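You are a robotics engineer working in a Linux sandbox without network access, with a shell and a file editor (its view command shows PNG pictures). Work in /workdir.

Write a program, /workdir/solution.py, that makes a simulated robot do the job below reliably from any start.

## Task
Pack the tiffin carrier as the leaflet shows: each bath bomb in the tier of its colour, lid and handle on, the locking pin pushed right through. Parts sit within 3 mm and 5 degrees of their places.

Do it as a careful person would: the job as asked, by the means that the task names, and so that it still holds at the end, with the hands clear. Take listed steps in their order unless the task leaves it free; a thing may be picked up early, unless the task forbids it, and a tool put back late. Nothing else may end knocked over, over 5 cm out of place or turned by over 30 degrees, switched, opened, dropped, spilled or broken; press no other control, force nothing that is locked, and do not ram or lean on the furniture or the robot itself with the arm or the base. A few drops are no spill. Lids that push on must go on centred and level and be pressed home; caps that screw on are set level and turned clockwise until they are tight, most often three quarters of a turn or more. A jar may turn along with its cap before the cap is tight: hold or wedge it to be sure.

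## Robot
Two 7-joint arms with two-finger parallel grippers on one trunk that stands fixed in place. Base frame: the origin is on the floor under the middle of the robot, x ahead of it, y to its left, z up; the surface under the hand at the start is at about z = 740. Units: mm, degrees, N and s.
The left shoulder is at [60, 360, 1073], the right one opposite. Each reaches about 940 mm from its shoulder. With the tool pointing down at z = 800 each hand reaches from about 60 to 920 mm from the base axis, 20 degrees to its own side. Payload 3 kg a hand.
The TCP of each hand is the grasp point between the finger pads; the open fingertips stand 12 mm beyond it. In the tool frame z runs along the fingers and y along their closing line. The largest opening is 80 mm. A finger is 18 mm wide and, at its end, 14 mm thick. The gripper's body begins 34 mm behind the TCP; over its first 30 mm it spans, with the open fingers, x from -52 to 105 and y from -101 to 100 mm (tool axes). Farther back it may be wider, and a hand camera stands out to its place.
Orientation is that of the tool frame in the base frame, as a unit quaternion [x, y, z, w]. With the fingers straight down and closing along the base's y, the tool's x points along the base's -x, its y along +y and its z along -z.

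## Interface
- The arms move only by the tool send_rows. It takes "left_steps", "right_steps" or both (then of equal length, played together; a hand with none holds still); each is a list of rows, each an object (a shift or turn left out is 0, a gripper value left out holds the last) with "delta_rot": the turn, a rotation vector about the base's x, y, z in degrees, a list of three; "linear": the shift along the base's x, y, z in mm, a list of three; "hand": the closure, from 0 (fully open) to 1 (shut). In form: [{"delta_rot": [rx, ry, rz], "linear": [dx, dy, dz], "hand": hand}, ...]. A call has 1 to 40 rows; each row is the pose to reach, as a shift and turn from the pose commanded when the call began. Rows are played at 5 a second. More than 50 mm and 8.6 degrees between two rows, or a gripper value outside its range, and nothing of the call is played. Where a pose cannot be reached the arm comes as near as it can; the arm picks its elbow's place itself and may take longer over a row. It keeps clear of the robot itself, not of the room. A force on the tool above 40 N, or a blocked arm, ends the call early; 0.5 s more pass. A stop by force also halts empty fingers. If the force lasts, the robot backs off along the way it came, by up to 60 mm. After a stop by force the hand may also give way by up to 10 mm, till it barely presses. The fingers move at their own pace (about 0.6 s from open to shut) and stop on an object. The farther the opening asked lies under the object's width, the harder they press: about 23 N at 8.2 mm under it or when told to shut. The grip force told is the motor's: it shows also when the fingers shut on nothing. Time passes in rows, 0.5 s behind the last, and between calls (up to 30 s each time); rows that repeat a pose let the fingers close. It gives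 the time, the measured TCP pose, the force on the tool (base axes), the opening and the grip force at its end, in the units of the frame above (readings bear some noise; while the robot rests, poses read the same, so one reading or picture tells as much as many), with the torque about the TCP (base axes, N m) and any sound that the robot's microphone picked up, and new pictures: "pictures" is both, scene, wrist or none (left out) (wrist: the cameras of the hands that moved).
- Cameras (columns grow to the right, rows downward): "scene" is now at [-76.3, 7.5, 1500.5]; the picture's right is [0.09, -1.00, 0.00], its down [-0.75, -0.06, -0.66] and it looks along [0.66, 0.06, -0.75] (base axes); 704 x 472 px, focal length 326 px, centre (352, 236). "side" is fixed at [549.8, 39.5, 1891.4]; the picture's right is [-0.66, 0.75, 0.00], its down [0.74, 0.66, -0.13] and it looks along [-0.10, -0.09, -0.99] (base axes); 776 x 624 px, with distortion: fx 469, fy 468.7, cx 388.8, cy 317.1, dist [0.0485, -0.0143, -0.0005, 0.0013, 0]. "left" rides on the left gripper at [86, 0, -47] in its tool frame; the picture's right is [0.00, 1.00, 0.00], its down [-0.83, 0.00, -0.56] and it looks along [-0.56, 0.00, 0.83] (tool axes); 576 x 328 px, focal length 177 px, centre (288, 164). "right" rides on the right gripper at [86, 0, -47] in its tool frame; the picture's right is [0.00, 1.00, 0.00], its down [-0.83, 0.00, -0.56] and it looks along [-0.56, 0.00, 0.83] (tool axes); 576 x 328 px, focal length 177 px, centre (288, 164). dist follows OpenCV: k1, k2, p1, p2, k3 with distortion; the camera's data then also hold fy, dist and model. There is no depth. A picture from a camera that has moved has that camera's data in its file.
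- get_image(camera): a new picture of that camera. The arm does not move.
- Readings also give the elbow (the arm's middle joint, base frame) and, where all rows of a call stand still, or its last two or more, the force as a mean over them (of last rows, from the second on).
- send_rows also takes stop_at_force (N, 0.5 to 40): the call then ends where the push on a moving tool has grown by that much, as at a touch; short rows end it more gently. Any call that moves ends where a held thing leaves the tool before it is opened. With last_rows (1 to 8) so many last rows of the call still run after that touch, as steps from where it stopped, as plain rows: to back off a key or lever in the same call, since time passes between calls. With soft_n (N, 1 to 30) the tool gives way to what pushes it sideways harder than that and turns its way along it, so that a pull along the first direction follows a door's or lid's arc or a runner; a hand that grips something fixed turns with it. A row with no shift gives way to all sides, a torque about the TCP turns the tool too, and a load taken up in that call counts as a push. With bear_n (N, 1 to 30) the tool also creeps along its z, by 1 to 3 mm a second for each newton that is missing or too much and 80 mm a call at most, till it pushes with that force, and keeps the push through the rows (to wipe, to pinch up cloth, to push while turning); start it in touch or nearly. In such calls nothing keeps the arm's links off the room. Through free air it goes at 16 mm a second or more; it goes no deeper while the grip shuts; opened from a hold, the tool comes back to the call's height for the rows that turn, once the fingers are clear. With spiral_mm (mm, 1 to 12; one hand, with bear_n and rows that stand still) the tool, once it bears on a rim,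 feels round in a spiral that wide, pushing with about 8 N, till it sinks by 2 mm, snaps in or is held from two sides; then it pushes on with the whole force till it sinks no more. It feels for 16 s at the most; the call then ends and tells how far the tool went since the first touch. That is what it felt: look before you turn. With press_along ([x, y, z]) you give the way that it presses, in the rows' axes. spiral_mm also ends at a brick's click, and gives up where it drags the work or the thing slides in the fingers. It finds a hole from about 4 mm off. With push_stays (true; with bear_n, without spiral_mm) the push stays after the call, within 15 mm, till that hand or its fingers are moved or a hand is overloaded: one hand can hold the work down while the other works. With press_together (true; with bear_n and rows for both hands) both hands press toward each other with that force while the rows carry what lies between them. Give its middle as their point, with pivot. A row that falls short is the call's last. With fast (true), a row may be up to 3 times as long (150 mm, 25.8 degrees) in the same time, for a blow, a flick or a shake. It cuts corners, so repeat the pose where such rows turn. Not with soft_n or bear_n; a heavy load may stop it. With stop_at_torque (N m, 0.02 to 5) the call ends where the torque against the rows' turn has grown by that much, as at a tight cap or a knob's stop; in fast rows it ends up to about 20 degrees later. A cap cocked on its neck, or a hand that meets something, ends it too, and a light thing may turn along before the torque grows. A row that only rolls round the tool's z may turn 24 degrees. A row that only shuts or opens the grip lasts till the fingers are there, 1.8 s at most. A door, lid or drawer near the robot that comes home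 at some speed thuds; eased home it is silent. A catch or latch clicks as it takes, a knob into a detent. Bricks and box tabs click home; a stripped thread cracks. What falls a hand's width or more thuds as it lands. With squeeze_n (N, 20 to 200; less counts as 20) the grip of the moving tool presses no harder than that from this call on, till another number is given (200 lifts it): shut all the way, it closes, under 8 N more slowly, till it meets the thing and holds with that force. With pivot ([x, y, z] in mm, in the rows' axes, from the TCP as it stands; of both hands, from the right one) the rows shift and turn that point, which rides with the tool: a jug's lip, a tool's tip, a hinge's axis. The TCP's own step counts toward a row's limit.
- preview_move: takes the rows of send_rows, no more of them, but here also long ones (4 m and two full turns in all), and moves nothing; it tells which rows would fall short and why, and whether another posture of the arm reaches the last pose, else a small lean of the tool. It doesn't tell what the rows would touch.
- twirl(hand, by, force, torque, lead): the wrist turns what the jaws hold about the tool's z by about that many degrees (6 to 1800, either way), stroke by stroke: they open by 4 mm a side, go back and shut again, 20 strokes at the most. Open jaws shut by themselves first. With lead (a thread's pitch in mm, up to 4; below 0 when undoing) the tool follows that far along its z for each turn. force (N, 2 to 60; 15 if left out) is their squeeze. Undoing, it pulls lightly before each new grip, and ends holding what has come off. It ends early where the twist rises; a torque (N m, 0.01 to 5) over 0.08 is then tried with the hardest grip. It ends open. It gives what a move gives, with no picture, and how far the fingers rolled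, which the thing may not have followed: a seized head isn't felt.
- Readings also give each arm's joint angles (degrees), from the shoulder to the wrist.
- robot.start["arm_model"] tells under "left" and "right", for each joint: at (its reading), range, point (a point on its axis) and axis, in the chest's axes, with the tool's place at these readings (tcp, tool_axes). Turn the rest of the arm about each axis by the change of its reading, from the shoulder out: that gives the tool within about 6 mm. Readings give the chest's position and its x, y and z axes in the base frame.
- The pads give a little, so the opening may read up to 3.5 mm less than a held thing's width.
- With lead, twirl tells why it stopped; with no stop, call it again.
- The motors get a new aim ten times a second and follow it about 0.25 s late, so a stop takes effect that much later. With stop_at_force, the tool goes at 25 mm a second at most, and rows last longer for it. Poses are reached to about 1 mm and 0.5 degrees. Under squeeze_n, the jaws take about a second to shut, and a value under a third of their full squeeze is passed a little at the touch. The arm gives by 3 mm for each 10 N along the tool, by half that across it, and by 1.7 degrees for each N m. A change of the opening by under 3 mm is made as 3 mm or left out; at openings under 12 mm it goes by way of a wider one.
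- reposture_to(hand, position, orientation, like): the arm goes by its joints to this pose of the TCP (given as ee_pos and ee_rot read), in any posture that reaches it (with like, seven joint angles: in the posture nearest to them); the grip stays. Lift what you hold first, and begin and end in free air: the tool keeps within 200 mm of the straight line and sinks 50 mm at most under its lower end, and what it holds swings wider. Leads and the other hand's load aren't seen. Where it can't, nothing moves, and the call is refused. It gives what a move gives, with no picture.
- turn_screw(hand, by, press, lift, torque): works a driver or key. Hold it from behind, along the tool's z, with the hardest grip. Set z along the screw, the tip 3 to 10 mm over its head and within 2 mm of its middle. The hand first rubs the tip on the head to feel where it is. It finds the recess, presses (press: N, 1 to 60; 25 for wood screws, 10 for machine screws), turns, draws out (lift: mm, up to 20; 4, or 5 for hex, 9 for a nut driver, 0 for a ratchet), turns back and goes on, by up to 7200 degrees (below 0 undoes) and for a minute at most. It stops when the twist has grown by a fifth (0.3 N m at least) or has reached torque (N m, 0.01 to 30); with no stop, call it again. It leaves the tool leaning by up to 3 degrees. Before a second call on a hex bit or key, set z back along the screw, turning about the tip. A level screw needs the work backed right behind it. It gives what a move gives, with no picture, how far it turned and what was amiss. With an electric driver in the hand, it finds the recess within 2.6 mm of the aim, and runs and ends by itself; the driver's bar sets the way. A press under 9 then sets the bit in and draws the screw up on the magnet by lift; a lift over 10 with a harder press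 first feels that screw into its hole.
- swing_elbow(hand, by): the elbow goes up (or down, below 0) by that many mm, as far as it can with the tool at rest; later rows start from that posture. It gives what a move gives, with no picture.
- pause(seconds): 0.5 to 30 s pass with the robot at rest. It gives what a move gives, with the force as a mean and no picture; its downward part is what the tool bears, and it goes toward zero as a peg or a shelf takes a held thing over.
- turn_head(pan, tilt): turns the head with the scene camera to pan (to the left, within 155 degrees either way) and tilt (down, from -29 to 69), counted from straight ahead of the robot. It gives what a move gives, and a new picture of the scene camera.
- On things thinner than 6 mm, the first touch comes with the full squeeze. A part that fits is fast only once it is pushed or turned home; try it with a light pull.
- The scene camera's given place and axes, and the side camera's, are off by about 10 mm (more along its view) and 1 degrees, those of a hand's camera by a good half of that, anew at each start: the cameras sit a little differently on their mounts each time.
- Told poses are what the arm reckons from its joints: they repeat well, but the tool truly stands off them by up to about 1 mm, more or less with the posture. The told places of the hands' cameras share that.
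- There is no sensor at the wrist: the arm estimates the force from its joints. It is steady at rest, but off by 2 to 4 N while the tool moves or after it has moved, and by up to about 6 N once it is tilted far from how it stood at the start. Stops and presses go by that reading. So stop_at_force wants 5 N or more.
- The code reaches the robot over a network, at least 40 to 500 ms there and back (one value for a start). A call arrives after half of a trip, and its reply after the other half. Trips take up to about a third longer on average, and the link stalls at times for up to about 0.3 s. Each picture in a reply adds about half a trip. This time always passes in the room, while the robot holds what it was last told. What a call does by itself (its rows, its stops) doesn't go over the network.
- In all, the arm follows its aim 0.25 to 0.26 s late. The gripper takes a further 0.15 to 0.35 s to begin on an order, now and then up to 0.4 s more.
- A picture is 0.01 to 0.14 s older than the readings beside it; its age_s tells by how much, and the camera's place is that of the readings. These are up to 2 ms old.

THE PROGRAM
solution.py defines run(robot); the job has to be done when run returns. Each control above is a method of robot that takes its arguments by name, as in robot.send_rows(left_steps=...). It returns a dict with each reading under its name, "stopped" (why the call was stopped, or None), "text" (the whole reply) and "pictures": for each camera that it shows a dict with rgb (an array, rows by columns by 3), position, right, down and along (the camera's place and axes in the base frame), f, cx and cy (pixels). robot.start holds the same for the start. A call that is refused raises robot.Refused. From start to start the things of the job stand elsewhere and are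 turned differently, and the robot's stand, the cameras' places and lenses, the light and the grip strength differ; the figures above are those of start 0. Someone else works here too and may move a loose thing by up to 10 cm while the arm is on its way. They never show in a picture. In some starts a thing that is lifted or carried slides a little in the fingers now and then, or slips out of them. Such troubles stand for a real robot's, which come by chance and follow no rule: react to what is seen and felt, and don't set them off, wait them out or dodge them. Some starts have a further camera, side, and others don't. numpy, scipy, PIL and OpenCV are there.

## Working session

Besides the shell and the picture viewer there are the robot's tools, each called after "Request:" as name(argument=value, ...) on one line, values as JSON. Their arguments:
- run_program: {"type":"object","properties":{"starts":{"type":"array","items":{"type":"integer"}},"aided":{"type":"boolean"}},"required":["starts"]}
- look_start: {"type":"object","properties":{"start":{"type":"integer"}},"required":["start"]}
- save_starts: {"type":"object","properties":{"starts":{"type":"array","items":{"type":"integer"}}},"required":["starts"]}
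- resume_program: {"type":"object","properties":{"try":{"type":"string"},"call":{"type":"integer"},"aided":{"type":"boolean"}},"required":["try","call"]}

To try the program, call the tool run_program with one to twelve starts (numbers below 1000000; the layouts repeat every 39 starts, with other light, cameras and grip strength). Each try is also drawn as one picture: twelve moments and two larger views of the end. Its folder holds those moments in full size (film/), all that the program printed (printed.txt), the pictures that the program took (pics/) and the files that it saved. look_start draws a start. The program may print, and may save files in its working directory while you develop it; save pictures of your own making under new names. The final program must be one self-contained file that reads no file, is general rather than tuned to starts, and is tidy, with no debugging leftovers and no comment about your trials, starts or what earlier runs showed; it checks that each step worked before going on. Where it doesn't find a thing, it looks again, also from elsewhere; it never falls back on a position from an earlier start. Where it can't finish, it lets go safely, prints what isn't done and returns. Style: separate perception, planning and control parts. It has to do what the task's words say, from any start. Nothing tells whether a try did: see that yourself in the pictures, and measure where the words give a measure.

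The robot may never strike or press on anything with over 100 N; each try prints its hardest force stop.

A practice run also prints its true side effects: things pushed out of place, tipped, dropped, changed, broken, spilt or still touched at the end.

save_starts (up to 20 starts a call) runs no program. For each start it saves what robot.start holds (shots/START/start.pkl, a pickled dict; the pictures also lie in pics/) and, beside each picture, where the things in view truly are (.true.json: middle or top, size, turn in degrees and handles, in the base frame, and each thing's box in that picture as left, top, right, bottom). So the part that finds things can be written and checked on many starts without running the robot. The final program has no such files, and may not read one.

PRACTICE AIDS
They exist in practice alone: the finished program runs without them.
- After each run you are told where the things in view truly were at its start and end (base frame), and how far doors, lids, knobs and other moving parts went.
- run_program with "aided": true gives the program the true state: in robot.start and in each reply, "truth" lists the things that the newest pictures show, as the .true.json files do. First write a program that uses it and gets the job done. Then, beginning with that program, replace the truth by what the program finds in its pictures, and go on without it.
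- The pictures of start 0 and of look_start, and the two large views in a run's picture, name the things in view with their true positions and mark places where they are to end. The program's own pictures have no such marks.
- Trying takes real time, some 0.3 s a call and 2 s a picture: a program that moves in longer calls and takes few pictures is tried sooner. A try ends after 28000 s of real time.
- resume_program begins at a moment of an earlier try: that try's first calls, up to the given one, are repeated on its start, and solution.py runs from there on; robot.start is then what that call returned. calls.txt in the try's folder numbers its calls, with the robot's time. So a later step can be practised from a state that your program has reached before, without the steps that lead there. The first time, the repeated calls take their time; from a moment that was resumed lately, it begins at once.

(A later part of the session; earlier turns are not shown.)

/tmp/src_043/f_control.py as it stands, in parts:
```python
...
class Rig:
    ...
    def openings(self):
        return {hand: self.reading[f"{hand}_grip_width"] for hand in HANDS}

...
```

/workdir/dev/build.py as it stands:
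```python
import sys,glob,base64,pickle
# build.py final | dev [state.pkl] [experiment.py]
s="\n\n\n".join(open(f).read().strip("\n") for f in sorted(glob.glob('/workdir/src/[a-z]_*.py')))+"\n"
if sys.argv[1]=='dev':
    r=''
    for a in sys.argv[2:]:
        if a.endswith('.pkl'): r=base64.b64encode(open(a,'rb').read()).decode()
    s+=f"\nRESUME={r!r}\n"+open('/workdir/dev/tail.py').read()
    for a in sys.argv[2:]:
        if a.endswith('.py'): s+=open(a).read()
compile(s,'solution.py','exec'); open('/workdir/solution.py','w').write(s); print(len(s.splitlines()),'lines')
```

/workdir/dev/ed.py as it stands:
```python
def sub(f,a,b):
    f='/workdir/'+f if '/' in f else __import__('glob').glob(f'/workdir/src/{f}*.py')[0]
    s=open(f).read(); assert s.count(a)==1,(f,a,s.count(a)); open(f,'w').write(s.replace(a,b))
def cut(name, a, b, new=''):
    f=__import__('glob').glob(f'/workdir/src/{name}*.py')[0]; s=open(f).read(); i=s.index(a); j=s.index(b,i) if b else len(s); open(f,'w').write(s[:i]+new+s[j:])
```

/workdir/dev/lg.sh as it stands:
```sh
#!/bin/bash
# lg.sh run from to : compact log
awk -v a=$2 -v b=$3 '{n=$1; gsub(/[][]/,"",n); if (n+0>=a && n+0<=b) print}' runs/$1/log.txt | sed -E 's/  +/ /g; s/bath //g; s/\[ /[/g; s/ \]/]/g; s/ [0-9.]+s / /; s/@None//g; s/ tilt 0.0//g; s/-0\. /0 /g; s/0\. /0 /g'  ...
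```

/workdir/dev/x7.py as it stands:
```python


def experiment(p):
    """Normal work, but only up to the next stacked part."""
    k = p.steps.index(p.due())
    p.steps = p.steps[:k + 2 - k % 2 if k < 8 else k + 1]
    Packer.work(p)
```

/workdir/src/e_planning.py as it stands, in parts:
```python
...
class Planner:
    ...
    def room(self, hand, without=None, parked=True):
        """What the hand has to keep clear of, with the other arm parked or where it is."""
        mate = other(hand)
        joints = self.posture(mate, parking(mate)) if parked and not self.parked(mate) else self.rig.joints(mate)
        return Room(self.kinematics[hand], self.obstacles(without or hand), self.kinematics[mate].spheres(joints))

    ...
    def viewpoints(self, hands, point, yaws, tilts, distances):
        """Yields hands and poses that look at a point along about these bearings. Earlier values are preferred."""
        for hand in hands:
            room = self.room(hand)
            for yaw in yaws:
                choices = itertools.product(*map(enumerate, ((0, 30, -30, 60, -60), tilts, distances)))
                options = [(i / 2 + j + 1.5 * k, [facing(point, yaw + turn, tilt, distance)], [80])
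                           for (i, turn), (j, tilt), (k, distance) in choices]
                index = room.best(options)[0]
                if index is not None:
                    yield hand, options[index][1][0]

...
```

Request:
resume_program(try="053_start160", call=120, aided=true)

```text
start 160: the program ran to its end; ended at 421 s after 110 calls; force stops 0; side effects: none; picture: runs/059_start160/film.png
truly, at the start (base frame, mm): tiffin frame middle [404.0, 64.0, 834.0], turned -83.0 degrees; green tier middle [653.0, 400.0, 759.0], turned 122.0 degrees; green bath bomb middle [299.0, 49.0, 751.0], turned -141.0 degrees; yellow tier middle [353.0, 204.0, 759.0], turned -76.0 degrees; yellow bath bomb middle [290.0, -161.0, 751.0], turned 80.0 degrees; pink tier middle [497.0, 266.0, 759.0], turned 146.0 degrees; pink bath bomb middle [297.0, -46.0, 751.0], turned -2.0 degrees; blue tier middle [315.0, 400.0, 759.0], turned 79.0 degrees; blue bath bomb middle [464.0, -97.0, 751.0], turned 20.0 degrees; tiffin lid middle [579.0, -263.0, 755.0], turned -100.0 degrees; tiffin handle middle [596.0, -146.0, 778.0], turned 52.0 degrees; locking pin middle [577.0, -40.0, 763.0], turned -81.0 degrees; handle rest middle [599.0, -33.0, 752.0], turned -81.0 degrees; leaflet middle [803.0, 2.0, 873.0], turned -94.0 degrees
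truly, at the end (base frame, mm): tiffin frame middle [404.0, 64.0, 834.0], turned -83.0 degrees; green tier middle [404.0, 65.0, 765.0], turned 97.0 degrees; green bath bomb middle [405.0, 65.0, 764.0], turned -106.0 degrees; yellow tier middle [353.0, 204.0, 759.0], turned -76.0 degrees; yellow bath bomb middle [290.0, -161.0, 751.0], turned 80.0 degrees; pink tier middle [497.0, 266.0, 759.0], turned 146.0 degrees; pink bath bomb middle [297.0, -46.0, 751.0], turned -2.0 degrees; blue tier middle [315.0, 400.0, 759.0], turned 79.0 degrees; blue bath bomb middle [464.0, -97.0, 751.0], turned 20.0 degrees; tiffin lid middle [521.0, -340.0, 755.0], turned -102.0 degrees; tiffin handle middle [596.0, -146.0, 778.0], turned 52.0 degrees; locking pin middle [577.0, -40.0, 763.0], turned -81.0 degrees
calls 230 pics 33 undone [] troubles ['123:an earlier step has come undone'] moves []
```

```bash
cd /workdir && python dev/build.py dev runs/053_start166/state111.pkl dev/x7.py
```

```text
2115 lines
```

Request:
resume_program(try="053_start166", call=111, aided=true)

```text
start 166: the program ran to its end; ended at 489 s after 168 calls; force stops 0; side effects: none; picture: runs/060_start166/film.png
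truly, at the start (base frame, mm): tiffin frame middle [498.0, 38.0, 834.0], turned -169.0 degrees; green tier middle [565.0, 339.0, 759.0], turned 91.0 degrees; green bath bomb middle [376.0, -60.0, 751.0], turned 81.0 degrees; yellow tier middle [349.0, 81.0, 759.0], turned -8.0 degrees; yellow bath bomb middle [374.0, -214.0, 751.0], turned 42.0 degrees; pink tier middle [499.0, 176.0, 759.0], turned -117.0 degrees; pink bath bomb middle [286.0, -103.0, 751.0], turned -154.0 degrees; blue tier middle [421.0, 346.0, 759.0], turned 118.0 degrees; blue bath bomb middle [457.0, -108.0, 751.0], turned -173.0 degrees; tiffin lid middle [521.0, -330.0, 755.0], turned -64.0 degrees; tiffin handle middle [613.0, -151.0, 786.0], turned -105.0 degrees; locking pin middle [571.0, -144.0, 763.0], turned -105.0 degrees; leaflet middle [800.0, 73.0, 873.0], turned -92.0 degrees; handle rest middle [594.0, -146.0, 752.0], turned -105.0 degrees
truly, at the end (base frame, mm): tiffin frame middle [498.0, 38.0, 834.0], turned -169.0 degrees; green tier middle [498.0, 39.0, 765.0], turned -169.0 degrees; green bath bomb middle [497.0, 39.0, 764.0], turned 128.0 degrees; yellow tier middle [349.0, 81.0, 759.0], turned -8.0 degrees; yellow bath bomb middle [374.0, -214.0, 751.0], turned 42.0 degrees; pink tier middle [497.0, 177.0, 759.0], turned -118.0 degrees; pink bath bomb middle [286.0, -103.0, 751.0], turned -154.0 degrees; blue tier middle [421.0, 346.0, 759.0], turned 118.0 degrees; blue bath bomb middle [457.0, -108.0, 751.0], turned -173.0 degrees; tiffin lid middle [521.0, -330.0, 755.0], turned -64.0 degrees; tiffin handle middle [613.0, -151.0, 786.0], turned -105.0 degrees; locking pin middle [571.0, -144.0, 763.0], turned -105.0 degrees
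calls 279 pics 43 undone [] troubles ['119:an earlier step has come undone'] moves []
```

```bash
cd /workdir && F='slide True\|cpu\|elbow\|left \[\|reposture\|route\| go \|align\| at \|SOUND\|track\|ADVANCE'; dev/lg.sh 053_start167 385 560 "$F" 150 | grep -v "grip \|in_tier\|LOSE" | head -70
```

```text
[391] pic [111] pink tier [567.5 96.5 740.] yaw -62.6 sup 0.88/132 ERR [-0.5 0.5 -0.] 0.4
[393] pic [111, 112] pink tier [567.5 96.8 740.] yaw -62.7 sup 0.85/272 ERR [-0.5 0.8 -0.] 0.3
[397] pic [113] pink tier@left slip [-0.2 -0.2 0.5 -1. -0.4 0.9] sup 0.82/141 ERR [-0.5 0.4 -0.2] 0.3 T1
[402] TRUEMOVE locking pin [533. -102. 763. -87. 0.] -> [535. -114. 762. -87. 0.] tool [550.5 -57.4 838.2]
[402] INJECT 402:tier h53 T14 b14
[402] TROUBLE the pink tier has left the fingers
[409] FIND [115, 116] pink tier 0.5714285714285714 ERR [0.9 3. -9.] 6.8 T14
[412] FIND [115, 116, 117] pink tier 0.5925925925925926 ERR [3.6 1.4 -9.] 7.0 T14
[412] FALLEN [115, 116, 117] pink tier [525.8 -4.7 749.4] yaw -87.3 tilt 13.8 0.79 ERR [-0.5 -0.3 -0.1] -0.3 T14 5s
[418] pic [118] pink tier [526. -5.6 750.5] yaw -86.8 tilt 14.1 sup 0.84/126 ERR [0.1 -1. 0.9] 0.2 T14
[418] TROUBLE an earlier step has come undone
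[423] pic [119] pink tier [525.9 -5.7 750.] yaw -86.7 tilt 14.0 sup 0.86/130 ERR [0.1 -1.2 0.5] 0.3 T14
[425] pic [119, 120] pink tier [526.1 -5.7 750.1] yaw -86.7 tilt 14.2 sup 0.85/262 ERR [0.2 -1.1 0.5] 0.3 T14
[429] pic [121] pink tier@right slip [-1. -0.3 1.7 -0.1 -0.1 -1.4] sup 0.77/136 ERR [0.5 -0.9 -0.1] 0.0 T14
[432] pic [122] pink tier@right slip [-0.7 0 1.3 0.4 -0.1 -1.6] sup 0.78/138 ERR [-0.4 -0.2 -0.5] 0.1
[434] pic [123] pink tier@right slip [-0.8 -0.3 0.9 0.4 -0.3 -1.5] sup 0.79/136 ERR [-0.1 0.1 -0.6] 0.0
[438] pic [124] pink tier [539.3 79.7 740.] yaw 179.6 sup 0.83/132 ERR [-0.7 -0.3 0.] -0.4
[444] pic [125, 126] pink tier [540.4 79.8 740.] yaw 179.7 sup 0.82/236 ERR [0.4 -0.2 0.] -0.3
[446] pic [125, 126, 127] pink tier [540.1 79.5 740.] yaw 179.6 sup 0.84/358 ERR [0.1 -0.5 0.] -0.4
[448] pic [125, 126, 127, 128] pink tier [539.7 79.6 740.] yaw 179.7 sup 0.84/498 ERR [-0.3 -0.4 0.] -0.3
[448] TROUBLE the pink tier can't be taken as it seems to lie
[460] FIND [129, 130] pink tier 0.7246376811594203 ERR [-0.5 -0.2 0.] -0.3
[460] TROUBLE the pink tier can't be taken as it seems to lie
[469] FIND [131, 132] pink tier 0.7101449275362319 ERR [-0.4 -0.5 0.] 0.7
[471] FIND [131, 132, 133] pink tier 0.748792270531401 ERR [-0.2 -0.4 0.] -0.1
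[471] TROUBLE the pink tier can't be taken as it seems to lie
[478] FIND [134, 135] pink tier 0.7246376811594203 ERR [-0.6 -0.1 0.] 0.1
[478] TROUBLE the pink tier can't be taken as it seems to lie
[484] FIND [136, 137] pink tier 0.7028985507246377 ERR [-0.7 -0.2 0.] -0.6
[486] FIND [136, 137, 138] pink tier 0.7403846153846154 ERR [-0.4 -0.2 0.] -0.5
[486] TROUBLE the pink tier can't be taken as it seems to lie
[491] FIND [139, 140] pink tier 0.7246376811594203 ERR [-0.4 -0.1 0.] 0.8
[491] TROUBLE the pink tier can't be taken as it seems to lie
[497] FIND [141, 142] pink tier 0.7071428571428572 ERR [-0.5 -0.2 0.] 0.2
[499] FIND [141, 142, 143] pink tier 0.7416267942583732 ERR [-0.2 -0.3 0.] -0.5
[504] pic [144] pink tier [540.3 80.1 740.] yaw 179.5 sup 0.80/128 ERR [0.3 0.1 0.] -0.5
[506] pic [144, 145] pink tier [540.5 79.9 740.] yaw 179.4 sup 0.79/259 ERR [0.5 -0.1 0.] -0.6
[510] pic [146] pink tier@right slip [0.4 0 1.4 -0.5 -0.2 0.1] sup 0.78/133 ERR [0.2 -0.3 -0.8] -0.7 T1
[517] pic [147] frame [354.7 79.6 740.] yaw 13.8 sup 0.55/89 ERR [0.7 0.6 -0.1] -1.2
[517] pic [147] pink tier@right slip [0.2 -0.3 1.1 -1.4 -0.5 0.1] sup 0.77/135 ERR [-0.4 0.3 -1.2] -0.6 T1
[519] pic [148] frame [354.5 79. 740.] yaw 14.4 sup 0.54/96 ERR [0.5 0 -0.1] -0.6
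[519] pic [148] pink tier@right slip [-0.1 -0.1 0.9 -1.7 -0.5 0.2] sup 0.76/135 ERR [-0.1 0 -0.2] -0.1
[521] pic [149] frame [354.5 79.2 740.] yaw 15.1 sup 0.56/104 ERR [0.5 0.2 -0.1] 0.1
[521] pic [149] pink tier@right slip [0.1 -0.4 0.7 -1.6 -0.6 -0.2] sup 0.75/122 ERR [-0.2 0 -0.6] -0.4
[523] pic [150] pink tier@right slip [0.2 -0.2 0.9 -1.7 -0.6 0.1] sup 0.77/114 ERR [0 0 -0.7] -0.7
[525] pic [151] pink tier@right slip [0.3 -0.8 2.1 -1. -1.1 -0.6] sup 0.71/54 ERR [-0.1 0.5 -1.1] 0.1
[540] pic [154] blue bomb [465.9 -43.1 740.] yaw 75.7 sup 0.85/63 ERR [-0.1 -0.1 -0.8]
[542] pic [154, 155] blue bomb [466.2 -43.2 740.] yaw 75.9 sup 0.85/134 ERR [0.2 -0.2 -0.8]
[546] pic [156] blue bomb@right slip [0.2 0.3 0.1 0.5 1.1 0.] sup 0.80/60 ERR [0.2 0.3 -1.1]
[551] pic [157] blue bomb@right slip [0 0.1 -0.1 0.3 1.1 -0.] sup 0.86/59 ERR [0.1 0.6 -1.] T1
[553] pic [158] blue bomb@right slip [0.1 0.1 -0.1 0.6 0.5 -0.] sup 0.85/60 ERR [0.3 -0.1 -1.] T1
[556] pic [159] blue bomb [559.9 19.5 740.] yaw 80.3 sup 0.88/63 ERR [-0.1 0.5 -0.8]
```

```bash
cd /workdir && dev/lg.sh 053_start167 526 538 'cpu\|slide True' 210; echo; grep -n "pink" runs/053_start163/log.txt | grep "in_tier\|TROUBLE\|INJECT\|cpu" | cut -c1-150 | sed -E 's/  +/ /g' | tail -14
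```

```text
[527] grip right 12.0 -> 12.0 0.0
[529] track [152] pink tier@frame [0 0.4 74.] yaw 179.6 tilt 1.2 sup 0.55/88 ERR [0.7 0.2 -0.] -0.7
[530] in_tier 153 pink tier False [-14.5 -3.] ERR [0.1 -0.3 -1.]
[530] route right [366. 36. 914.] [366. 36. 934.] [391. 96. 1002.] [391. 96. 912.] [1, 3, 3] 0s
[533] STOPPED send_rows stopped in row 4 (right hand): the force on the tool passed its limit at 45 N (the reading
[533] TROUBLE the right arm didn't get there: stopped in row 4 (right hand): the force on the tool passed its limit at 45 N (the readings are from after the stop); the commanded pose is now the measured one
[533] ADVANCE blue bomb None []
[534] grip right 62 -> 61.5 0.0
[534] route right [396. 101. 942.] [396. 101. 987.] [468. -43. 906.] [468. -43. 816.] [2, 30, 3] 1s

215:[203] TROUBLE the pink bath bomb stayed in the fingers
228:[216] in_tier 61 pink tier True [ 0. -1.] ERR [ 0.6 -1.2 -0.8]
235:[219] in_tier 62 pink tier True [ 0. -1.] ERR [ 0.5 -1.1 -0.8]
265:[242] in_tier 71 pink tier True [ 0. -1.] ERR [ 0.9 -0.5 -1. ]
```

```bash
cd /workdir && cat > /tmp/e.py <<'EOF'
exec(open('dev/ed.py').read())
sub('e_planning', '''            room = self.room(hand)
            for yaw in yaws:''', '''            room, opening = self.room(hand), round(self.rig.openings[hand])
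            for yaw in yaws:''')
sub('e_planning', '''distance)], [80])''', '''distance)], [opening])''')
EOF
python /tmp/e.py; grep -l "passed its limit" runs/0[345]*/log.txt; python dev/build.py dev dev/x6.py
```

```text
runs/030_start13/log.txt
runs/039_start62/log.txt
runs/040_start12/log.txt
runs/040_start2/log.txt
runs/047_start131/log.txt
runs/053_start167/log.txt
2130 lines
```

Request:
run_program(starts=[170,171,172,173,174,175,176,177,178,179], aided=true)

```text
start 170: the program ran to its end; ended at 868 s after 403 calls; force stops 0; side effects: tk bomb green broken; picture: runs/061_start170/film.png
truly, at the start (base frame, mm): tiffin frame middle [470.0, -23.0, 834.0], turned -67.0 degrees; green tier middle [631.0, 287.0, 759.0], turned -88.0 degrees; green bath bomb middle [350.0, -167.0, 751.0], turned -74.0 degrees; yellow tier middle [453.0, 131.0, 759.0], turned -80.0 degrees; yellow bath bomb middle [431.0, -367.0, 751.0], turned -136.0 degrees; pink tier middle [651.0, -7.0, 759.0], turned 6.0 degrees; pink bath bomb middle [447.0, -253.0, 751.0], turned -21.0 degrees; blue tier middle [369.0, 275.0, 759.0], turned -22.0 degrees; blue bath bomb middle [501.0, -134.0, 751.0], turned -86.0 degrees; tiffin lid middle [584.0, -370.0, 755.0], turned -115.0 degrees; tiffin handle middle [687.0, -126.0, 778.0], turned -89.0 degrees; locking pin middle [559.0, -214.0, 763.0], turned -88.0 degrees; handle rest middle [582.0, -209.0, 752.0], turned -88.0 degrees; leaflet middle [863.0, 71.0, 873.0], turned -94.0 degrees
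truly, at the end (base frame, mm): tiffin frame middle [470.0, -23.0, 834.0], turned -67.0 degrees; green tier middle [336.0, -117.0, 759.0], turned -174.0 degrees; green bath bomb middle [-8107.0, -2446.0, -59997.0], turned -109.0 degrees; yellow tier middle [453.0, 131.0, 759.0], turned -80.0 degrees; yellow bath bomb middle [431.0, -367.0, 751.0], turned -136.0 degrees; pink tier middle [651.0, -7.0, 759.0], turned 6.0 degrees; pink bath bomb middle [447.0, -253.0, 751.0], turned -21.0 degrees; blue tier middle [369.0, 275.0, 759.0], turned -22.0 degrees; blue bath bomb middle [501.0, -134.0, 751.0], turned -86.0 degrees; tiffin lid middle [584.0, -370.0, 755.0], turned -115.0 degrees; tiffin handle middle [687.0, -126.0, 778.0], turned -89.0 degrees; locking pin middle [559.0, -214.0, 763.0], turned -88.0 degrees
drops ['85:bomb h55 T75']
calls 403 pics 92 undone [green bath bomb, green tier, yellow bath bomb] troubles ['342:fingers missed green bomb', "347:green bomb isn't where it was", "382:green bomb isn't where it was"] moves []

start 171: the program ran to its end; ended at 1625 s after 693 calls; force stops 0; side effects: none; picture: runs/061_start171/film.png
truly, at the start (base frame, mm): tiffin frame middle [402.0, -52.0, 834.0], turned -87.0 degrees; green tier middle [541.0, 265.0, 759.0], turned 122.0 degrees; green bath bomb middle [287.0, -116.0, 751.0], turned 41.0 degrees; yellow tier middle [334.0, 82.0, 759.0], turned -105.0 degrees; yellow bath bomb middle [270.0, -202.0, 751.0], turned 9.0 degrees; pink tier middle [611.0, 67.0, 759.0], turned 81.0 degrees; pink bath bomb middle [382.0, -165.0, 751.0], turned -148.0 degrees; blue tier middle [351.0, 277.0, 759.0], turned -92.0 degrees; blue bath bomb middle [507.0, -44.0, 751.0],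 turned -4.0 degrees; tiffin lid middle [519.0, -361.0, 755.0], turned 128.0 degrees; tiffin handle middle [621.0, -211.0, 778.0], turned -134.0 degrees; locking pin middle [585.0, -90.0, 763.0], turned -95.0 degrees; leaflet middle [827.0, 10.0, 873.0], turned -90.0 degrees; handle rest middle [608.0, -88.0, 752.0], turned -95.0 degrees
truly, at the end (base frame, mm): tiffin frame middle [405.0, -54.0, 834.0], turned -89.0 degrees; green tier middle [405.0, -54.0, 765.0], turned 91.0 degrees; green bath bomb middle [406.0, -54.0, 764.0], turned 22.0 degrees; yellow tier middle [406.0, -55.0, 799.0], turned -89.0 degrees; yellow bath bomb middle [405.0, -54.0, 798.0], turned 56.0 degrees; pink tier middle [405.0, -54.0, 833.0], turned 91.0 degrees; pink bath bomb middle [405.0, -54.0, 832.0], turned -116.0 degrees; blue tier middle [405.0, -54.0, 867.0], turned -89.0 degrees; blue bath bomb middle [404.0, -54.0, 866.0], turned -90.0 degrees; tiffin lid middle [405.0, -54.0, 895.0], turned 149.0 degrees; tiffin handle middle [405.0, -54.0, 942.0], turned -89.0 degrees; locking pin middle [455.0, -72.0, 745.0], turned -134.0 degrees
drops ['87:bomb h57 T0', '227:bomb h58 T0', '458:lid h150 T0', '476:lid h79 T0', '495:lid h198 T0', '600:pin h51 T6']
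calls 693 pics 201 undone [locking pin] troubles ["677:locking pin can't be taken as it seems to li", "684:locking pin can't be taken as it seems to li", "691:locking pin can't be taken as it seems to li"] moves []

start 172: the program ran to its end; ended at 1394 s after 776 calls; force stops 0; side effects: none; picture: runs/061_start172/film.png
truly, at the start (base frame, mm): tiffin frame middle [548.0, 11.0, 834.0], turned -170.0 degrees; green tier middle [570.0, 367.0, 759.0], turned -103.0 degrees; green bath bomb middle [357.0, -76.0, 751.0], turned -111.0 degrees; yellow tier middle [400.0, 112.0, 759.0], turned -121.0 degrees; yellow bath bomb middle [462.0, -256.0, 751.0], turned -55.0 degrees; pink tier middle [583.0, 146.0, 759.0], turned -118.0 degrees; pink bath bomb middle [335.0, -195.0, 751.0], turned -95.0 degrees; blue tier middle [411.0, 277.0, 759.0], turned -162.0 degrees; blue bath bomb middle [456.0, -103.0, 751.0], turned -63.0 degrees; tiffin lid middle [621.0, -323.0, 755.0], turned -4.0 degrees; tiffin handle middle [651.0, -112.0, 753.0], turned -80.0 degrees; locking pin middle [563.0, -145.0, 763.0], turned -97.0 degrees; leaflet middle [788.0, 104.0, 873.0], turned -90.0 degrees; handle rest middle [587.0, -144.0, 752.0], turned -97.0 degrees
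truly, at the end (base frame, mm): tiffin frame middle [548.0, 11.0, 834.0], turned -170.0 degrees; green tier middle [548.0, 10.0, 765.0], turned -170.0 degrees; green bath bomb middle [547.0, 11.0, 764.0], turned -174.0 degrees; yellow tier middle [549.0, 10.0, 799.0], turned -170.0 degrees; yellow bath bomb middle [549.0, 10.0, 798.0], turned -93.0 degrees; pink tier middle [548.0, 10.0, 833.0], turned -170.0 degrees; pink bath bomb middle [548.0, 10.0, 832.0], turned -120.0 degrees; blue tier middle [548.0, 10.0, 867.0], turned -170.0 degrees; blue bath bomb middle [550.0, 10.0, 866.0], turned 97.0 degrees; tiffin lid middle [548.0, 9.0, 895.0], turned 10.0 degrees; tiffin handle middle [549.0, 10.0, 942.0], turned -169.0 degrees; locking pin middle [545.0, 10.0, 916.0], turned -170.0 degrees
drops ['188:bomb h55 T0', '295:tier h183 T0 b0', '721:pin h95 T7']
calls 776 pics 225 undone [] troubles ["481:blue bomb isn't where it was", '551:lid has left fingers', '721:locking pin has left fingers'] moves []

start 173: the program ran to its end; ended at 1254 s after 559 calls; force stops 0; side effects: tk handle is still touched; picture: runs/061_start173/film.png
truly, at the start (base frame, mm): tiffin frame middle [490.0, 141.0, 834.0], turned -1.0 degrees; green tier middle [614.0, 413.0, 759.0], turned 136.0 degrees; green bath bomb middle [366.0, -14.0, 751.0], turned -70.0 degrees; yellow tier middle [370.0, 284.0, 759.0], turned -47.0 degrees; yellow bath bomb middle [457.0, -225.0, 751.0], turned 158.0 degrees; pink tier middle [636.0, 110.0, 759.0], turned 39.0 degrees; pink bath bomb middle [393.0, -129.0, 751.0], turned -84.0 degrees; blue tier middle [383.0, 423.0, 759.0], turned -8.0 degrees; blue bath bomb middle [485.0, -1.0, 751.0], turned -15.0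 degrees; tiffin lid middle [606.0, -227.0, 755.0], turned 72.0 degrees; tiffin handle middle [639.0, -53.0, 786.0], turned -87.0 degrees; locking pin middle [597.0, -59.0, 763.0], turned -87.0 degrees; handle rest middle [619.0, -54.0, 752.0], turned -87.0 degrees; leaflet middle [848.0, 87.0, 873.0], turned -84.0 degrees
truly, at the end (base frame, mm): tiffin frame middle [490.0, 141.0, 834.0], turned -1.0 degrees; green tier middle [490.0, 140.0, 765.0], turned -1.0 degrees; green bath bomb middle [490.0, 141.0, 764.0], turned 116.0 degrees; yellow tier middle [379.0, 289.0, 759.0], turned -86.0 degrees; yellow bath bomb middle [392.0, 295.0, 772.0], turned -137.0 degrees; pink tier middle [636.0, 110.0, 759.0], turned 39.0 degrees; pink bath bomb middle [393.0, -129.0, 751.0], turned -84.0 degrees; blue tier middle [383.0, 423.0, 759.0], turned -8.0 degrees; blue bath bomb middle [485.0, -1.0, 751.0], turned -15.0 degrees; tiffin lid middle [606.0, -227.0, 755.0], turned 72.0 degrees; tiffin handle middle [643.0, -53.0, 821.0], turned -85.0 degrees; locking pin middle [600.0, -60.0, 763.0], turned -85.0 degrees; handle rest middle [622.0, -55.0, 752.0], turned -85.0 degrees; leaflet middle [848.0, 87.0, 873.0], turned -84.0 degrees
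drops ['83:bomb h55 T0', '106:bomb h57 T180', '133:bomb h69 T180', '211:bomb h58 T180', '246:bomb h58 T90']
calls 559 pics 133 undone [yellow bath bomb, yellow tier, pink bath bomb] troubles ['559:there is no way to put yellow bomb down', '559:there is no way to put yellow bomb down', '559:there is no way to put yellow bomb down', '559:there is no way to put yellow bomb down', '559:there is no way to put yellow bomb down', '559:there is no way to put yellow bomb down'] moves []

start 174: the program ran to its end; ended at 1502 s after 675 calls; force stops 0; side effects: none; picture: runs/061_start174/film.png
truly, at the start (base frame, mm): tiffin frame middle [297.0, 216.0, 834.0], turned -84.0 degrees; green tier middle [649.0, 486.0, 759.0], turned -67.0 degrees; green bath bomb middle [305.0, 40.0, 751.0], turned 115.0 degrees; yellow tier middle [436.0, 283.0, 759.0], turned 143.0 degrees; yellow bath bomb middle [295.0, -107.0, 751.0], turned 72.0 degrees; pink tier middle [592.0, 201.0, 759.0], turned -148.0 degrees; pink bath bomb middle [401.0, -47.0, 751.0], turned 69.0 degrees; blue tier middle [499.0, 447.0, 759.0], turned 171.0 degrees; blue bath bomb middle [428.0, 133.0, 751.0], turned -139.0 degrees; tiffin lid middle [449.0, -199.0, 755.0], turned -105.0 degrees; tiffin handle middle [584.0, 0.0, 786.0], turned -128.0 degrees; locking pin middle [547.0, 23.0, 763.0], turned -128.0 degrees; handle rest middle [568.0, 12.0, 752.0], turned -128.0 degrees; leaflet middle [825.0, 205.0, 873.0], turned -90.0 degrees
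truly, at the end (base frame, mm): tiffin frame middle [297.0, 216.0, 834.0], turned -84.0 degrees; green tier middle [296.0, 215.0, 765.0], turned -84.0 degrees; green bath bomb middle [297.0, 216.0, 764.0], turned -96.0 degrees; yellow tier middle [732.0, -80.0, 759.0], turned -7.0 degrees; yellow bath bomb middle [291.0, 244.0, 799.0], turned -165.0 degrees; pink tier middle [592.0, 201.0, 759.0], turned -148.0 degrees; pink bath bomb middle [401.0, -47.0, 751.0], turned 69.0 degrees; blue tier middle [499.0, 447.0, 759.0], turned 171.0 degrees; blue bath bomb middle [428.0, 133.0, 751.0], turned -139.0 degrees; tiffin lid middle [449.0, -199.0, 755.0], turned -105.0 degrees; tiffin handle middle [584.0, 0.0, 786.0], turned -128.0 degrees; locking pin middle [547.0, 23.0, 763.0], turned -128.0 degrees
drops ['301:bomb h75 T0', '463:tier h222 T83 b105']
calls 675 pics 169 undone [yellow bath bomb, yellow tier, pink bath bomb] troubles ["638:yellow bomb can't be taken as it seems to li", "651:yellow bomb can't be taken as it seems to li", "661:yellow bomb can't be taken as it seems to li"] moves []

start 175: the program ran to its end; ended at 1539 s after 724 calls; force stops 0; side effects: none; picture: runs/061_start175/film.png
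truly, at the start (base frame, mm): tiffin frame middle [429.0, -6.0, 834.0], turned 67.0 degrees; green tier middle [488.0, 366.0, 759.0], turned -175.0 degrees; green bath bomb middle [310.0, -12.0, 751.0], turned 34.0 degrees; yellow tier middle [354.0, 222.0, 759.0], turned -57.0 degrees; yellow bath bomb middle [478.0, -180.0, 751.0], turned 20.0 degrees; pink tier middle [506.0, 160.0, 759.0], turned 165.0 degrees; pink bath bomb middle [337.0, -196.0, 751.0], turned -36.0 degrees; blue tier middle [339.0, 450.0, 759.0], turned 116.0 degrees; blue bath bomb middle [389.0, -115.0, 751.0], turned -166.0 degrees; tiffin lid middle [592.0, -221.0, 755.0], turned -106.0 degrees; tiffin handle middle [614.0, -74.0, 786.0], turned -98.0 degrees; locking pin middle [571.0, -72.0, 763.0], turned -98.0 degrees; leaflet middle [762.0, 157.0, 873.0], turned -93.0 degrees; handle rest middle [594.0, -72.0, 752.0], turned -98.0 degrees
truly, at the end (base frame, mm): tiffin frame middle [430.0, -6.0, 834.0], turned 67.0 degrees; green tier middle [430.0, -6.0, 765.0], turned 67.0 degrees; green bath bomb middle [430.0, -6.0, 764.0], turned -80.0 degrees; yellow tier middle [430.0, -6.0, 799.0], turned -113.0 degrees; yellow bath bomb middle [430.0, -6.0, 798.0], turned -65.0 degrees; pink tier middle [430.0, -6.0, 833.0], turned 67.0 degrees; pink bath bomb middle [430.0, -8.0, 832.0], turned -142.0 degrees; blue tier middle [430.0, -5.0, 867.0], turned 68.0 degrees; blue bath bomb middle [430.0, -5.0, 866.0], turned 166.0 degrees; tiffin lid middle [429.0, -5.0, 895.0], turned -111.0 degrees; tiffin handle middle [429.0, -6.0, 942.0], turned -113.0 degrees; locking pin middle [428.0, -9.0, 916.0], turned -113.0 degrees
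drops ['154:tier h123 T0 b0', '268:bomb h58 T180', '397:bomb h50 T0', '468:lid h125 T0', '538:handle h193 T6']
calls 724 pics 220 undone [] troubles ["610:handle can't be taken as it seems to lie", "623:handle can't be taken as it seems to lie", "632:handle can't be taken as it seems to lie"] moves []

start 176: the program ran to its end; ended at 1514 s after 685 calls; force stops 0; side effects: none; picture: runs/061_start176/film.png
truly, at the start (base frame, mm): tiffin frame middle [496.0, 18.0, 834.0], turned -89.0 degrees; green tier middle [656.0, 362.0, 759.0], turned 26.0 degrees; green bath bomb middle [385.0, 27.0, 751.0], turned 122.0 degrees; yellow tier middle [379.0, 197.0, 759.0], turned 31.0 degrees; yellow bath bomb middle [431.0, -295.0, 751.0], turned 119.0 degrees; pink tier middle [582.0, 175.0, 759.0], turned -40.0 degrees; pink bath bomb middle [368.0, -105.0, 751.0], turned -28.0 degrees; blue tier middle [398.0, 426.0, 759.0], turned 122.0 degrees; blue bath bomb middle [499.0, -123.0, 751.0], turned -169.0 degrees; tiffin lid middle [577.0, -340.0, 755.0], turned -74.0 degrees; tiffin handle middle [639.0, -133.0, 786.0], turned -88.0 degrees; locking pin middle [596.0, -138.0, 763.0], turned -88.0 degrees; leaflet middle [828.0, 22.0, 873.0], turned -83.0 degrees; handle rest middle [619.0, -133.0, 752.0], turned -88.0 degrees
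truly, at the end (base frame, mm): tiffin frame middle [496.0, 18.0, 834.0], turned -89.0 degrees; green tier middle [620.0, 321.0, 759.0], turned 24.0 degrees; green bath bomb middle [627.0, 336.0, 758.0], turned 157.0 degrees; yellow tier middle [379.0, 197.0, 759.0], turned 31.0 degrees; yellow bath bomb middle [431.0, -295.0, 751.0], turned 119.0 degrees; pink tier middle [582.0, 175.0, 759.0], turned -40.0 degrees; pink bath bomb middle [368.0, -105.0, 751.0], turned -28.0 degrees; blue tier middle [398.0, 426.0, 759.0], turned 122.0 degrees; blue bath bomb middle [499.0, -123.0, 751.0], turned -169.0 degrees; tiffin lid middle [577.0, -340.0, 755.0], turned -74.0 degrees; tiffin handle middle [639.0, -133.0, 786.0], turned -88.0 degrees; locking pin middle [596.0, -138.0, 763.0], turned -88.0 degrees
drops ['89:bomb h58 T0']
calls 685 pics 189 undone [green bath bomb, green tier, yellow bath bomb] troubles ["593:green bomb isn't where it was", "638:green bomb isn't where it was", "683:green bomb isn't where it was"] moves []

start 177: the program ran to its end; ended at 1248 s after 394 calls; force stops 0; side effects: tk yellow on the floor; tk bomb yellow on the floor; picture: runs/061_start177/film.png
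truly, at the start (base frame, mm): tiffin frame middle [513.0, 99.0, 834.0], turned -96.0 degrees; green tier middle [675.0, 286.0, 759.0], turned 101.0 degrees; green bath bomb middle [447.0, -29.0, 751.0], turned -145.0 degrees; yellow tier middle [393.0, 169.0, 759.0], turned -90.0 degrees; yellow bath bomb middle [470.0, -194.0, 751.0], turned -80.0 degrees; pink tier middle [655.0, 97.0, 759.0], turned -163.0 degrees; pink bath bomb middle [392.0, -136.0, 751.0], turned 132.0 degrees; blue tier middle [523.0, 315.0, 759.0], turned -47.0 degrees; blue bath bomb middle [552.0, -78.0, 751.0], turned 164.0 degrees; tiffin lid middle [554.0, -336.0, 755.0], turned -10.0 degrees; tiffin handle middle [667.0, -219.0, 782.0], turned -73.0 degrees; locking pin middle [644.0, -124.0, 763.0], turned -120.0 degrees; handle rest middle [666.0, -132.0, 752.0], turned -119.0 degrees; leaflet middle [883.0, 138.0, 873.0], turned -101.0 degrees
truly, at the end (base frame, mm): tiffin frame middle [513.0, 99.0, 834.0], turned -96.0 degrees; green tier middle [513.0, 99.0, 765.0], turned 84.0 degrees; green bath bomb middle [513.0, 99.0, 764.0], turned -169.0 degrees; yellow tier middle [183.0, 213.0, 39.0], turned 6.0 degrees; yellow bath bomb middle [1014.0, 188.0, 25.0], turned 57.0 degrees; pink tier middle [655.0, 97.0, 759.0], turned -163.0 degrees; pink bath bomb middle [392.0, -136.0, 751.0], turned 132.0 degrees; blue tier middle [523.0, 315.0, 759.0], turned -47.0 degrees; blue bath bomb middle [552.0, -78.0, 751.0], turned 164.0 degrees; tiffin lid middle [554.0, -336.0, 755.0], turned -10.0 degrees; tiffin handle middle [667.0, -219.0, 782.0], turned -73.0 degrees; locking pin middle [644.0, -124.0, 763.0], turned -120.0 degrees
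drops []
calls 394 pics 117 undone [yellow tier, pink bath bomb, pink tier] troubles ['273:yellow tier is nowhere to be seen', '332:yellow tier is nowhere to be seen', '393:yellow tier is nowhere to be seen'] moves []

start 178: the program ran to its end; ended at 703 s after 366 calls; force stops 0; side effects: none; picture: runs/061_start178/film.png
truly, at the start (base frame, mm): tiffin frame middle [419.0, 106.0, 834.0], turned 6.0 degrees; green tier middle [564.0, 398.0, 759.0], turned -3.0 degrees; green bath bomb middle [294.0, 108.0, 751.0], turned -9.0 degrees; yellow tier middle [318.0, 270.0, 759.0], turned -83.0 degrees; yellow bath bomb middle [412.0, -110.0, 751.0], turned -92.0 degrees; pink tier middle [600.0, 222.0, 759.0], turned -160.0 degrees; pink bath bomb middle [275.0, -105.0, 751.0], turned 131.0 degrees; blue tier middle [391.0, 417.0, 759.0], turned 74.0 degrees; blue bath bomb middle [365.0, 2.0, 751.0], turned -136.0 degrees; tiffin lid middle [549.0, -189.0, 755.0], turned -72.0 degrees; tiffin handle middle [577.0, 36.0, 786.0], turned -53.0 degrees; locking pin middle [545.0, 7.0, 763.0], turned -53.0 degrees; leaflet middle [788.0, 118.0, 873.0], turned -90.0 degrees; handle rest middle [561.0, 24.0, 752.0], turned -53.0 degrees
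truly, at the end (base frame, mm): tiffin frame middle [419.0, 106.0, 834.0], turned 6.0 degrees; green tier middle [535.0, 345.0, 759.0], turned -46.0 degrees; green bath bomb middle [496.0, 101.0, 751.0], turned -162.0 degrees; yellow tier middle [318.0, 270.0, 759.0], turned -83.0 degrees; yellow bath bomb middle [406.0, -112.0, 751.0], turned -93.0 degrees; pink tier middle [600.0, 222.0, 759.0], turned -160.0 degrees; pink bath bomb middle [275.0, -105.0, 751.0], turned 131.0 degrees; blue tier middle [391.0, 417.0, 759.0], turned 74.0 degrees; blue bath bomb middle [365.0, 2.0, 751.0], turned -136.0 degrees; tiffin lid middle [549.0, -189.0, 755.0], turned -72.0 degrees; tiffin handle middle [577.0, 36.0, 786.0], turned -53.0 degrees; locking pin middle [545.0, 7.0, 763.0], turned -51.0 degrees
drops ['87:bomb h95 T0', '221:bomb h79 T0', '242:bomb h51 T0', '341:bomb h47 T180', '363:bomb h171 T0']
calls 366 pics 92 undone [green bath bomb, green tier, yellow bath bomb] troubles ["308:green bomb isn't where it was", '341:green bomb has left fingers', '363:green bomb has left fingers'] moves []

start 179: the program ran to its end; ended at 1298 s after 541 calls; force stops 0; side effects: none; picture: runs/061_start179/film.png
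truly, at the start (base frame, mm): tiffin frame middle [405.0, -39.0, 834.0], turned 83.0 degrees; green tier middle [609.0, 294.0, 759.0], turned -70.0 degrees; green bath bomb middle [302.0, -121.0, 751.0], turned -170.0 degrees; yellow tier middle [444.0, 105.0, 759.0], turned 84.0 degrees; yellow bath bomb middle [301.0, -340.0, 751.0], turned 144.0 degrees; pink tier middle [582.0, 38.0, 759.0], turned 124.0 degrees; pink bath bomb middle [290.0, -257.0, 751.0], turned -97.0 degrees; blue tier middle [461.0, 276.0, 759.0], turned 173.0 degrees; blue bath bomb middle [457.0, -221.0, 751.0], turned -42.0 degrees; tiffin lid middle [487.0, -454.0, 755.0], turned -54.0 degrees; tiffin handle middle [639.0, -148.0, 786.0], turned -57.0 degrees; locking pin middle [605.0, -174.0, 763.0], turned -57.0 degrees; leaflet middle [805.0, -96.0, 873.0], turned -90.0 degrees; handle rest middle [622.0, -159.0, 752.0], turned -57.0 degrees
truly, at the end (base frame, mm): tiffin frame middle [405.0, -39.0, 834.0], turned 83.0 degrees; green tier middle [404.0, -38.0, 765.0], turned -97.0 degrees; green bath bomb middle [404.0, -39.0, 764.0], turned -170.0 degrees; yellow tier middle [405.0, -38.0, 799.0], turned 83.0 degrees; yellow bath bomb middle [406.0, -39.0, 798.0], turned -119.0 degrees; pink tier middle [405.0, -39.0, 833.0], turned 83.0 degrees; pink bath bomb middle [405.0, -39.0, 832.0], turned 147.0 degrees; blue tier middle [405.0, -38.0, 867.0], turned 83.0 degrees; blue bath bomb middle [405.0, -37.0, 866.0], turned -121.0 degrees; tiffin lid middle [405.0, -39.0, 895.0], turned -47.0 degrees; tiffin handle middle [405.0, -38.0, 942.0], turned -97.0 degrees; locking pin middle [585.0, -104.0, 751.0], turned 119.0 degrees
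drops ['135:bomb h57 T180', '422:pin h155 T14', '453:pin h96 T13', '484:pin h100 T45', '504:pin h256 T109']
calls 541 pics 159 undone [locking pin] troubles ["526:locking pin can't be taken as it seems to li", "530:locking pin can't be taken as it seems to li", "534:locking pin can't be taken as it seems to li"] moves []
```

```bash
cd /workdir && F='slide True\|cpu\|elbow\|left \[\|reposture\| go \|align\| at \|SOUND\|track\|ADVANCE'; grep -n "TROUBLE" runs/061_start177/log.txt | head -4 | cut -c1-120; dev/lg.sh 061_start177 135 185 "$F" 190 | tail -22; echo; dev/lg.sh 061_start176 85 175 "$F\|route\|grip " 150 | head -40
```

```text
173:[159]   TROUBLE the yellow tier has left the fingers
266:[213]   TROUBLE the yellow tier can't be taken as it seems to lie
364:[273]   TROUBLE the yellow tier is nowhere to be seen
462:[332]   TROUBLE the yellow tier is nowhere to be seen
[152] in_tier 45 yellow tier True [0 0.] ERR [0.1 -2. -0.8]
[154] pic [45, 46] yellow tier [391.9 168.2 740.] yaw 89.6 sup 0.95/235 ERR [-0.1 -0.8 0.] -0.4
[156] grip right 0 -> 3.1 22.7
[158] pic [47] yellow tier@right slip [-0.2 -0.4 0.3 -1.1 -0.1 1.1] sup 0.87/114 ERR [-0.7 -0.8 0.] -0.6 T1
[158] route right [349. 168. 818.] [349. 168. 968.] [470 104. 1005.] [470 104. 985.] [5, 5, 1] 2s
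[159] STOPPED send_rows stopped in row 5 (right hand): the held thing left the tool; the commanded pose is now the
[159] LOSE yellow tier {'name': 'yellow tier', 'centre': [156.0, 167.0, 92.0], 'size': [108.0, 88.0, 38.0], 'yaw': -22.0, 'tilt': 66, 'foot_top_z': [28.0, 156.0]}
[159] TROUBLE the yellow tier has left the fingers
[159] route right [349. 167. 965.] [400 -430 1330.] [21] 0s
[170] FIND [48, 49] yellow tier 0.0 ERR [209.6 -43.5 719.] 83.4 T40
[174] FIND [48, 49, 50] yellow tier 0.0 ERR [209.6 -43.5 719.] 83.4 T40
[174] FALLEN [48, 49, 50] yellow tier [390.6 166.5 740.] yaw 88.4 0.0 ERR [209.6 -43.5 719.] 83.4 T40 6s
[175] route right [400 -430 1330.] [342. 167. 1012.] [20] 0s
[178] FIND [48, 49, 50, 51] yellow tier 0.0 ERR [209.6 -43.5 720.] 83.4 T40
[178] FALLEN [49, 50, 51] yellow tier [390.6 166.5 740.] yaw 88.4 0.0 ERR [209.6 -43.5 720.] 83.4 T40 6s
[178] route right [342. 166. 1012.] [399. 119. 1012.] [13] 0s
[180] FIND [48, 49, 50, 51, 52] yellow tier 0.0 ERR [209.6 -43.5 720.] 83.4 T40
[180] FALLEN [50, 51, 52] yellow tier [390.6 166.5 740.] yaw 88.4 0.0 ERR [209.6 -43.5 720.] 83.4 T40 5s
[180] route right [399. 118. 1012.] [422. 203. 1012.] [17] 0s
[184] FIND [48, 49, 50, 51, 52, 53] yellow tier 0.0 ERR [209.6 -43.5 720.] 83.4 T40
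[184] FALLEN [51, 52, 53] yellow tier [390.6 166.5 740.] yaw 88.4 0.0 ERR [209.6 -43.5 720.] 83.4 T40 5s
[184] route right [422. 203. 1012.] [400 -430 1330.] [29] 0s

[89] TRUEMOVE green tier [656. 362. 759. 26. 0.] -> [620 321. 759. 24. 0.] tool [655.3 361.4 818.3]
[89] INJECT 89:bomb h58 T0
[89] LOSE green bomb {'name': 'green bomb', 'centre': [627.0, 336.0, 758.0], 'size': [49.0, 49.0, 22.0], 'yaw': 157.0, 'tilt': 0, 'foot_top_z': [747.0
[89] TROUBLE the green bomb has left the fingers
[96] in_tier 25 pink tier False [655.4 361.5] ERR [28.4 25.5 -7.8]
[96] in_tier 26 pink tier False [655.4 361.5] ERR [28.4 25.5 -7.8]
[96] FIND [25, 26] green bomb 0.0 ERR [28.4 25.5 -7.8]
[99] FIND [25, 26, 27] green bomb 0.0 ERR [28.4 25.5 -7.8]
[99] FALLEN [25, 26, 27] green bomb [655.4 361.5 740.] yaw 106.5 0.0 ERR [28.4 25.5 -7.8] 1s
[101] FIND [25, 26, 27, 28] green bomb 0.0 ERR [28.4 25.5 -7.8]
[101] FALLEN [26, 27, 28] green bomb [655.4 361.5 740.] yaw 106.5 0.0 ERR [28.4 25.5 -7.8] 2s
[103] FIND [25, 26, 27, 28, 29] green bomb 0.0 ERR [28.4 25.5 -7.8]
[103] FALLEN [27, 28, 29] green bomb [655.4 361.5 740.] yaw 106.5 0.0 ERR [28.4 25.5 -7.8] 1s
[105] FIND [25, 26, 27, 28, 29, 30] green bomb 0.0 ERR [28.4 25.5 -7.8]
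[105] FALLEN [28, 29, 30] green bomb [655.4 361.5 740.] yaw 106.5 0.0 ERR [28.4 25.5 -7.8] 1s
[109] FIND [26, 27, 28, 29, 30, 31] green bomb 0.0 ERR [28.4 25.5 -7.8]
[109] FALLEN [29, 30, 31] green bomb [655.4 361.5 740.] yaw 106.5 0.0 ERR [28.4 25.5 -7.8] 1s
[111] FIND [27, 28, 29, 30, 31, 32] green bomb 0.0 ERR [28.4 25.5 -7.8]
[111] FALLEN [30, 31, 32] green bomb [655.4 361.5 740.] yaw 106.5 0.0 ERR [28.4 25.5 -7.8] 1s
[113] FIND [28, 29, 30, 31, 32, 33] green bomb 0.0 ERR [28.4 25.5 -7.8]
[113] FALLEN [31, 32, 33] green bomb [602.2 325.9 779.3] yaw -118.2 tilt 90.1 0.67 ERR [-33.8 -5.2 21.2] 1s
[113] LOSE green bomb {'name': 'green bomb', 'centre': [627.0, 336.0, 758.0], 'size': [49.0, 49.0, 22.0], 'yaw': 157.0, 'tilt': 0, 'foot_top_z': [747.
[113] TROUBLE the green bomb can't be taken as it seems to lie
[119] in_tier 34 yellow tier False [602.2 325.9] ERR [-33.8 -5.2 21.2]
[119] in_tier 35 yellow tier False [602.2 325.9] ERR [-33.8 -5.2 21.2]
[119] in_tier 34 pink tier False [602.2 325.9] ERR [-33.8 -5.2 21.2]
[119] in_tier 35 pink tier False [602.2 325.9] ERR [-33.8 -5.2 21.2]
[119] FIND [34, 35] green bomb 0.0 ERR [-33.8 -5.2 21.2]
[122] FIND [34, 35, 36] green bomb 0.0 ERR [-33.8 -5.2 21.2]
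[122] FALLEN [34, 35, 36] green bomb [602.2 325.9 779.3] yaw -118.2 tilt 90.1 0.0 ERR [-33.8 -5.2 21.2] 2s
[127] in_tier 36 yellow tier False [602.2 325.9] ERR [-33.8 -5.2 21.2]
[127] in_tier 37 yellow tier False [602.2 325.9] ERR [-33.8 -5.2 21.2]
[127] FIND [34, 35, 36, 37] green bomb 0.0 ERR [-33.8 -5.2 21.2]
[127] FALLEN [35, 36, 37] green bomb [602.2 325.9 779.3] yaw -118.2 tilt 90.1 0.0 ERR [-33.8 -5.2 21.2] 2s
[130] in_tier 37 pink tier False [602.2 325.9] ERR [-33.8 -5.2 21.2]
[130] in_tier 38 pink tier False [602.2 325.9] ERR [-33.8 -5.2 21.2]
[130] FIND [34, 35, 36, 37, 38] green bomb 0.0 ERR [-33.8 -5.2 21.2]
[130] FALLEN [36, 37, 38] green bomb [602.2 325.9 779.3] yaw -118.2 tilt 90.1 0.0 ERR [-33.8 -5.2 21.2] 1s
[139] FIND [34, 35, 36, 37, 38, 39] green bomb 0.0 ERR [-33.8 -5.2 21.2]
[139] FALLEN [37, 38, 39] green bomb [602.2 325.9 779.3] yaw -118.2 tilt 90.1 0.0 ERR [-33.8 -5.2 21.2] 1s
```

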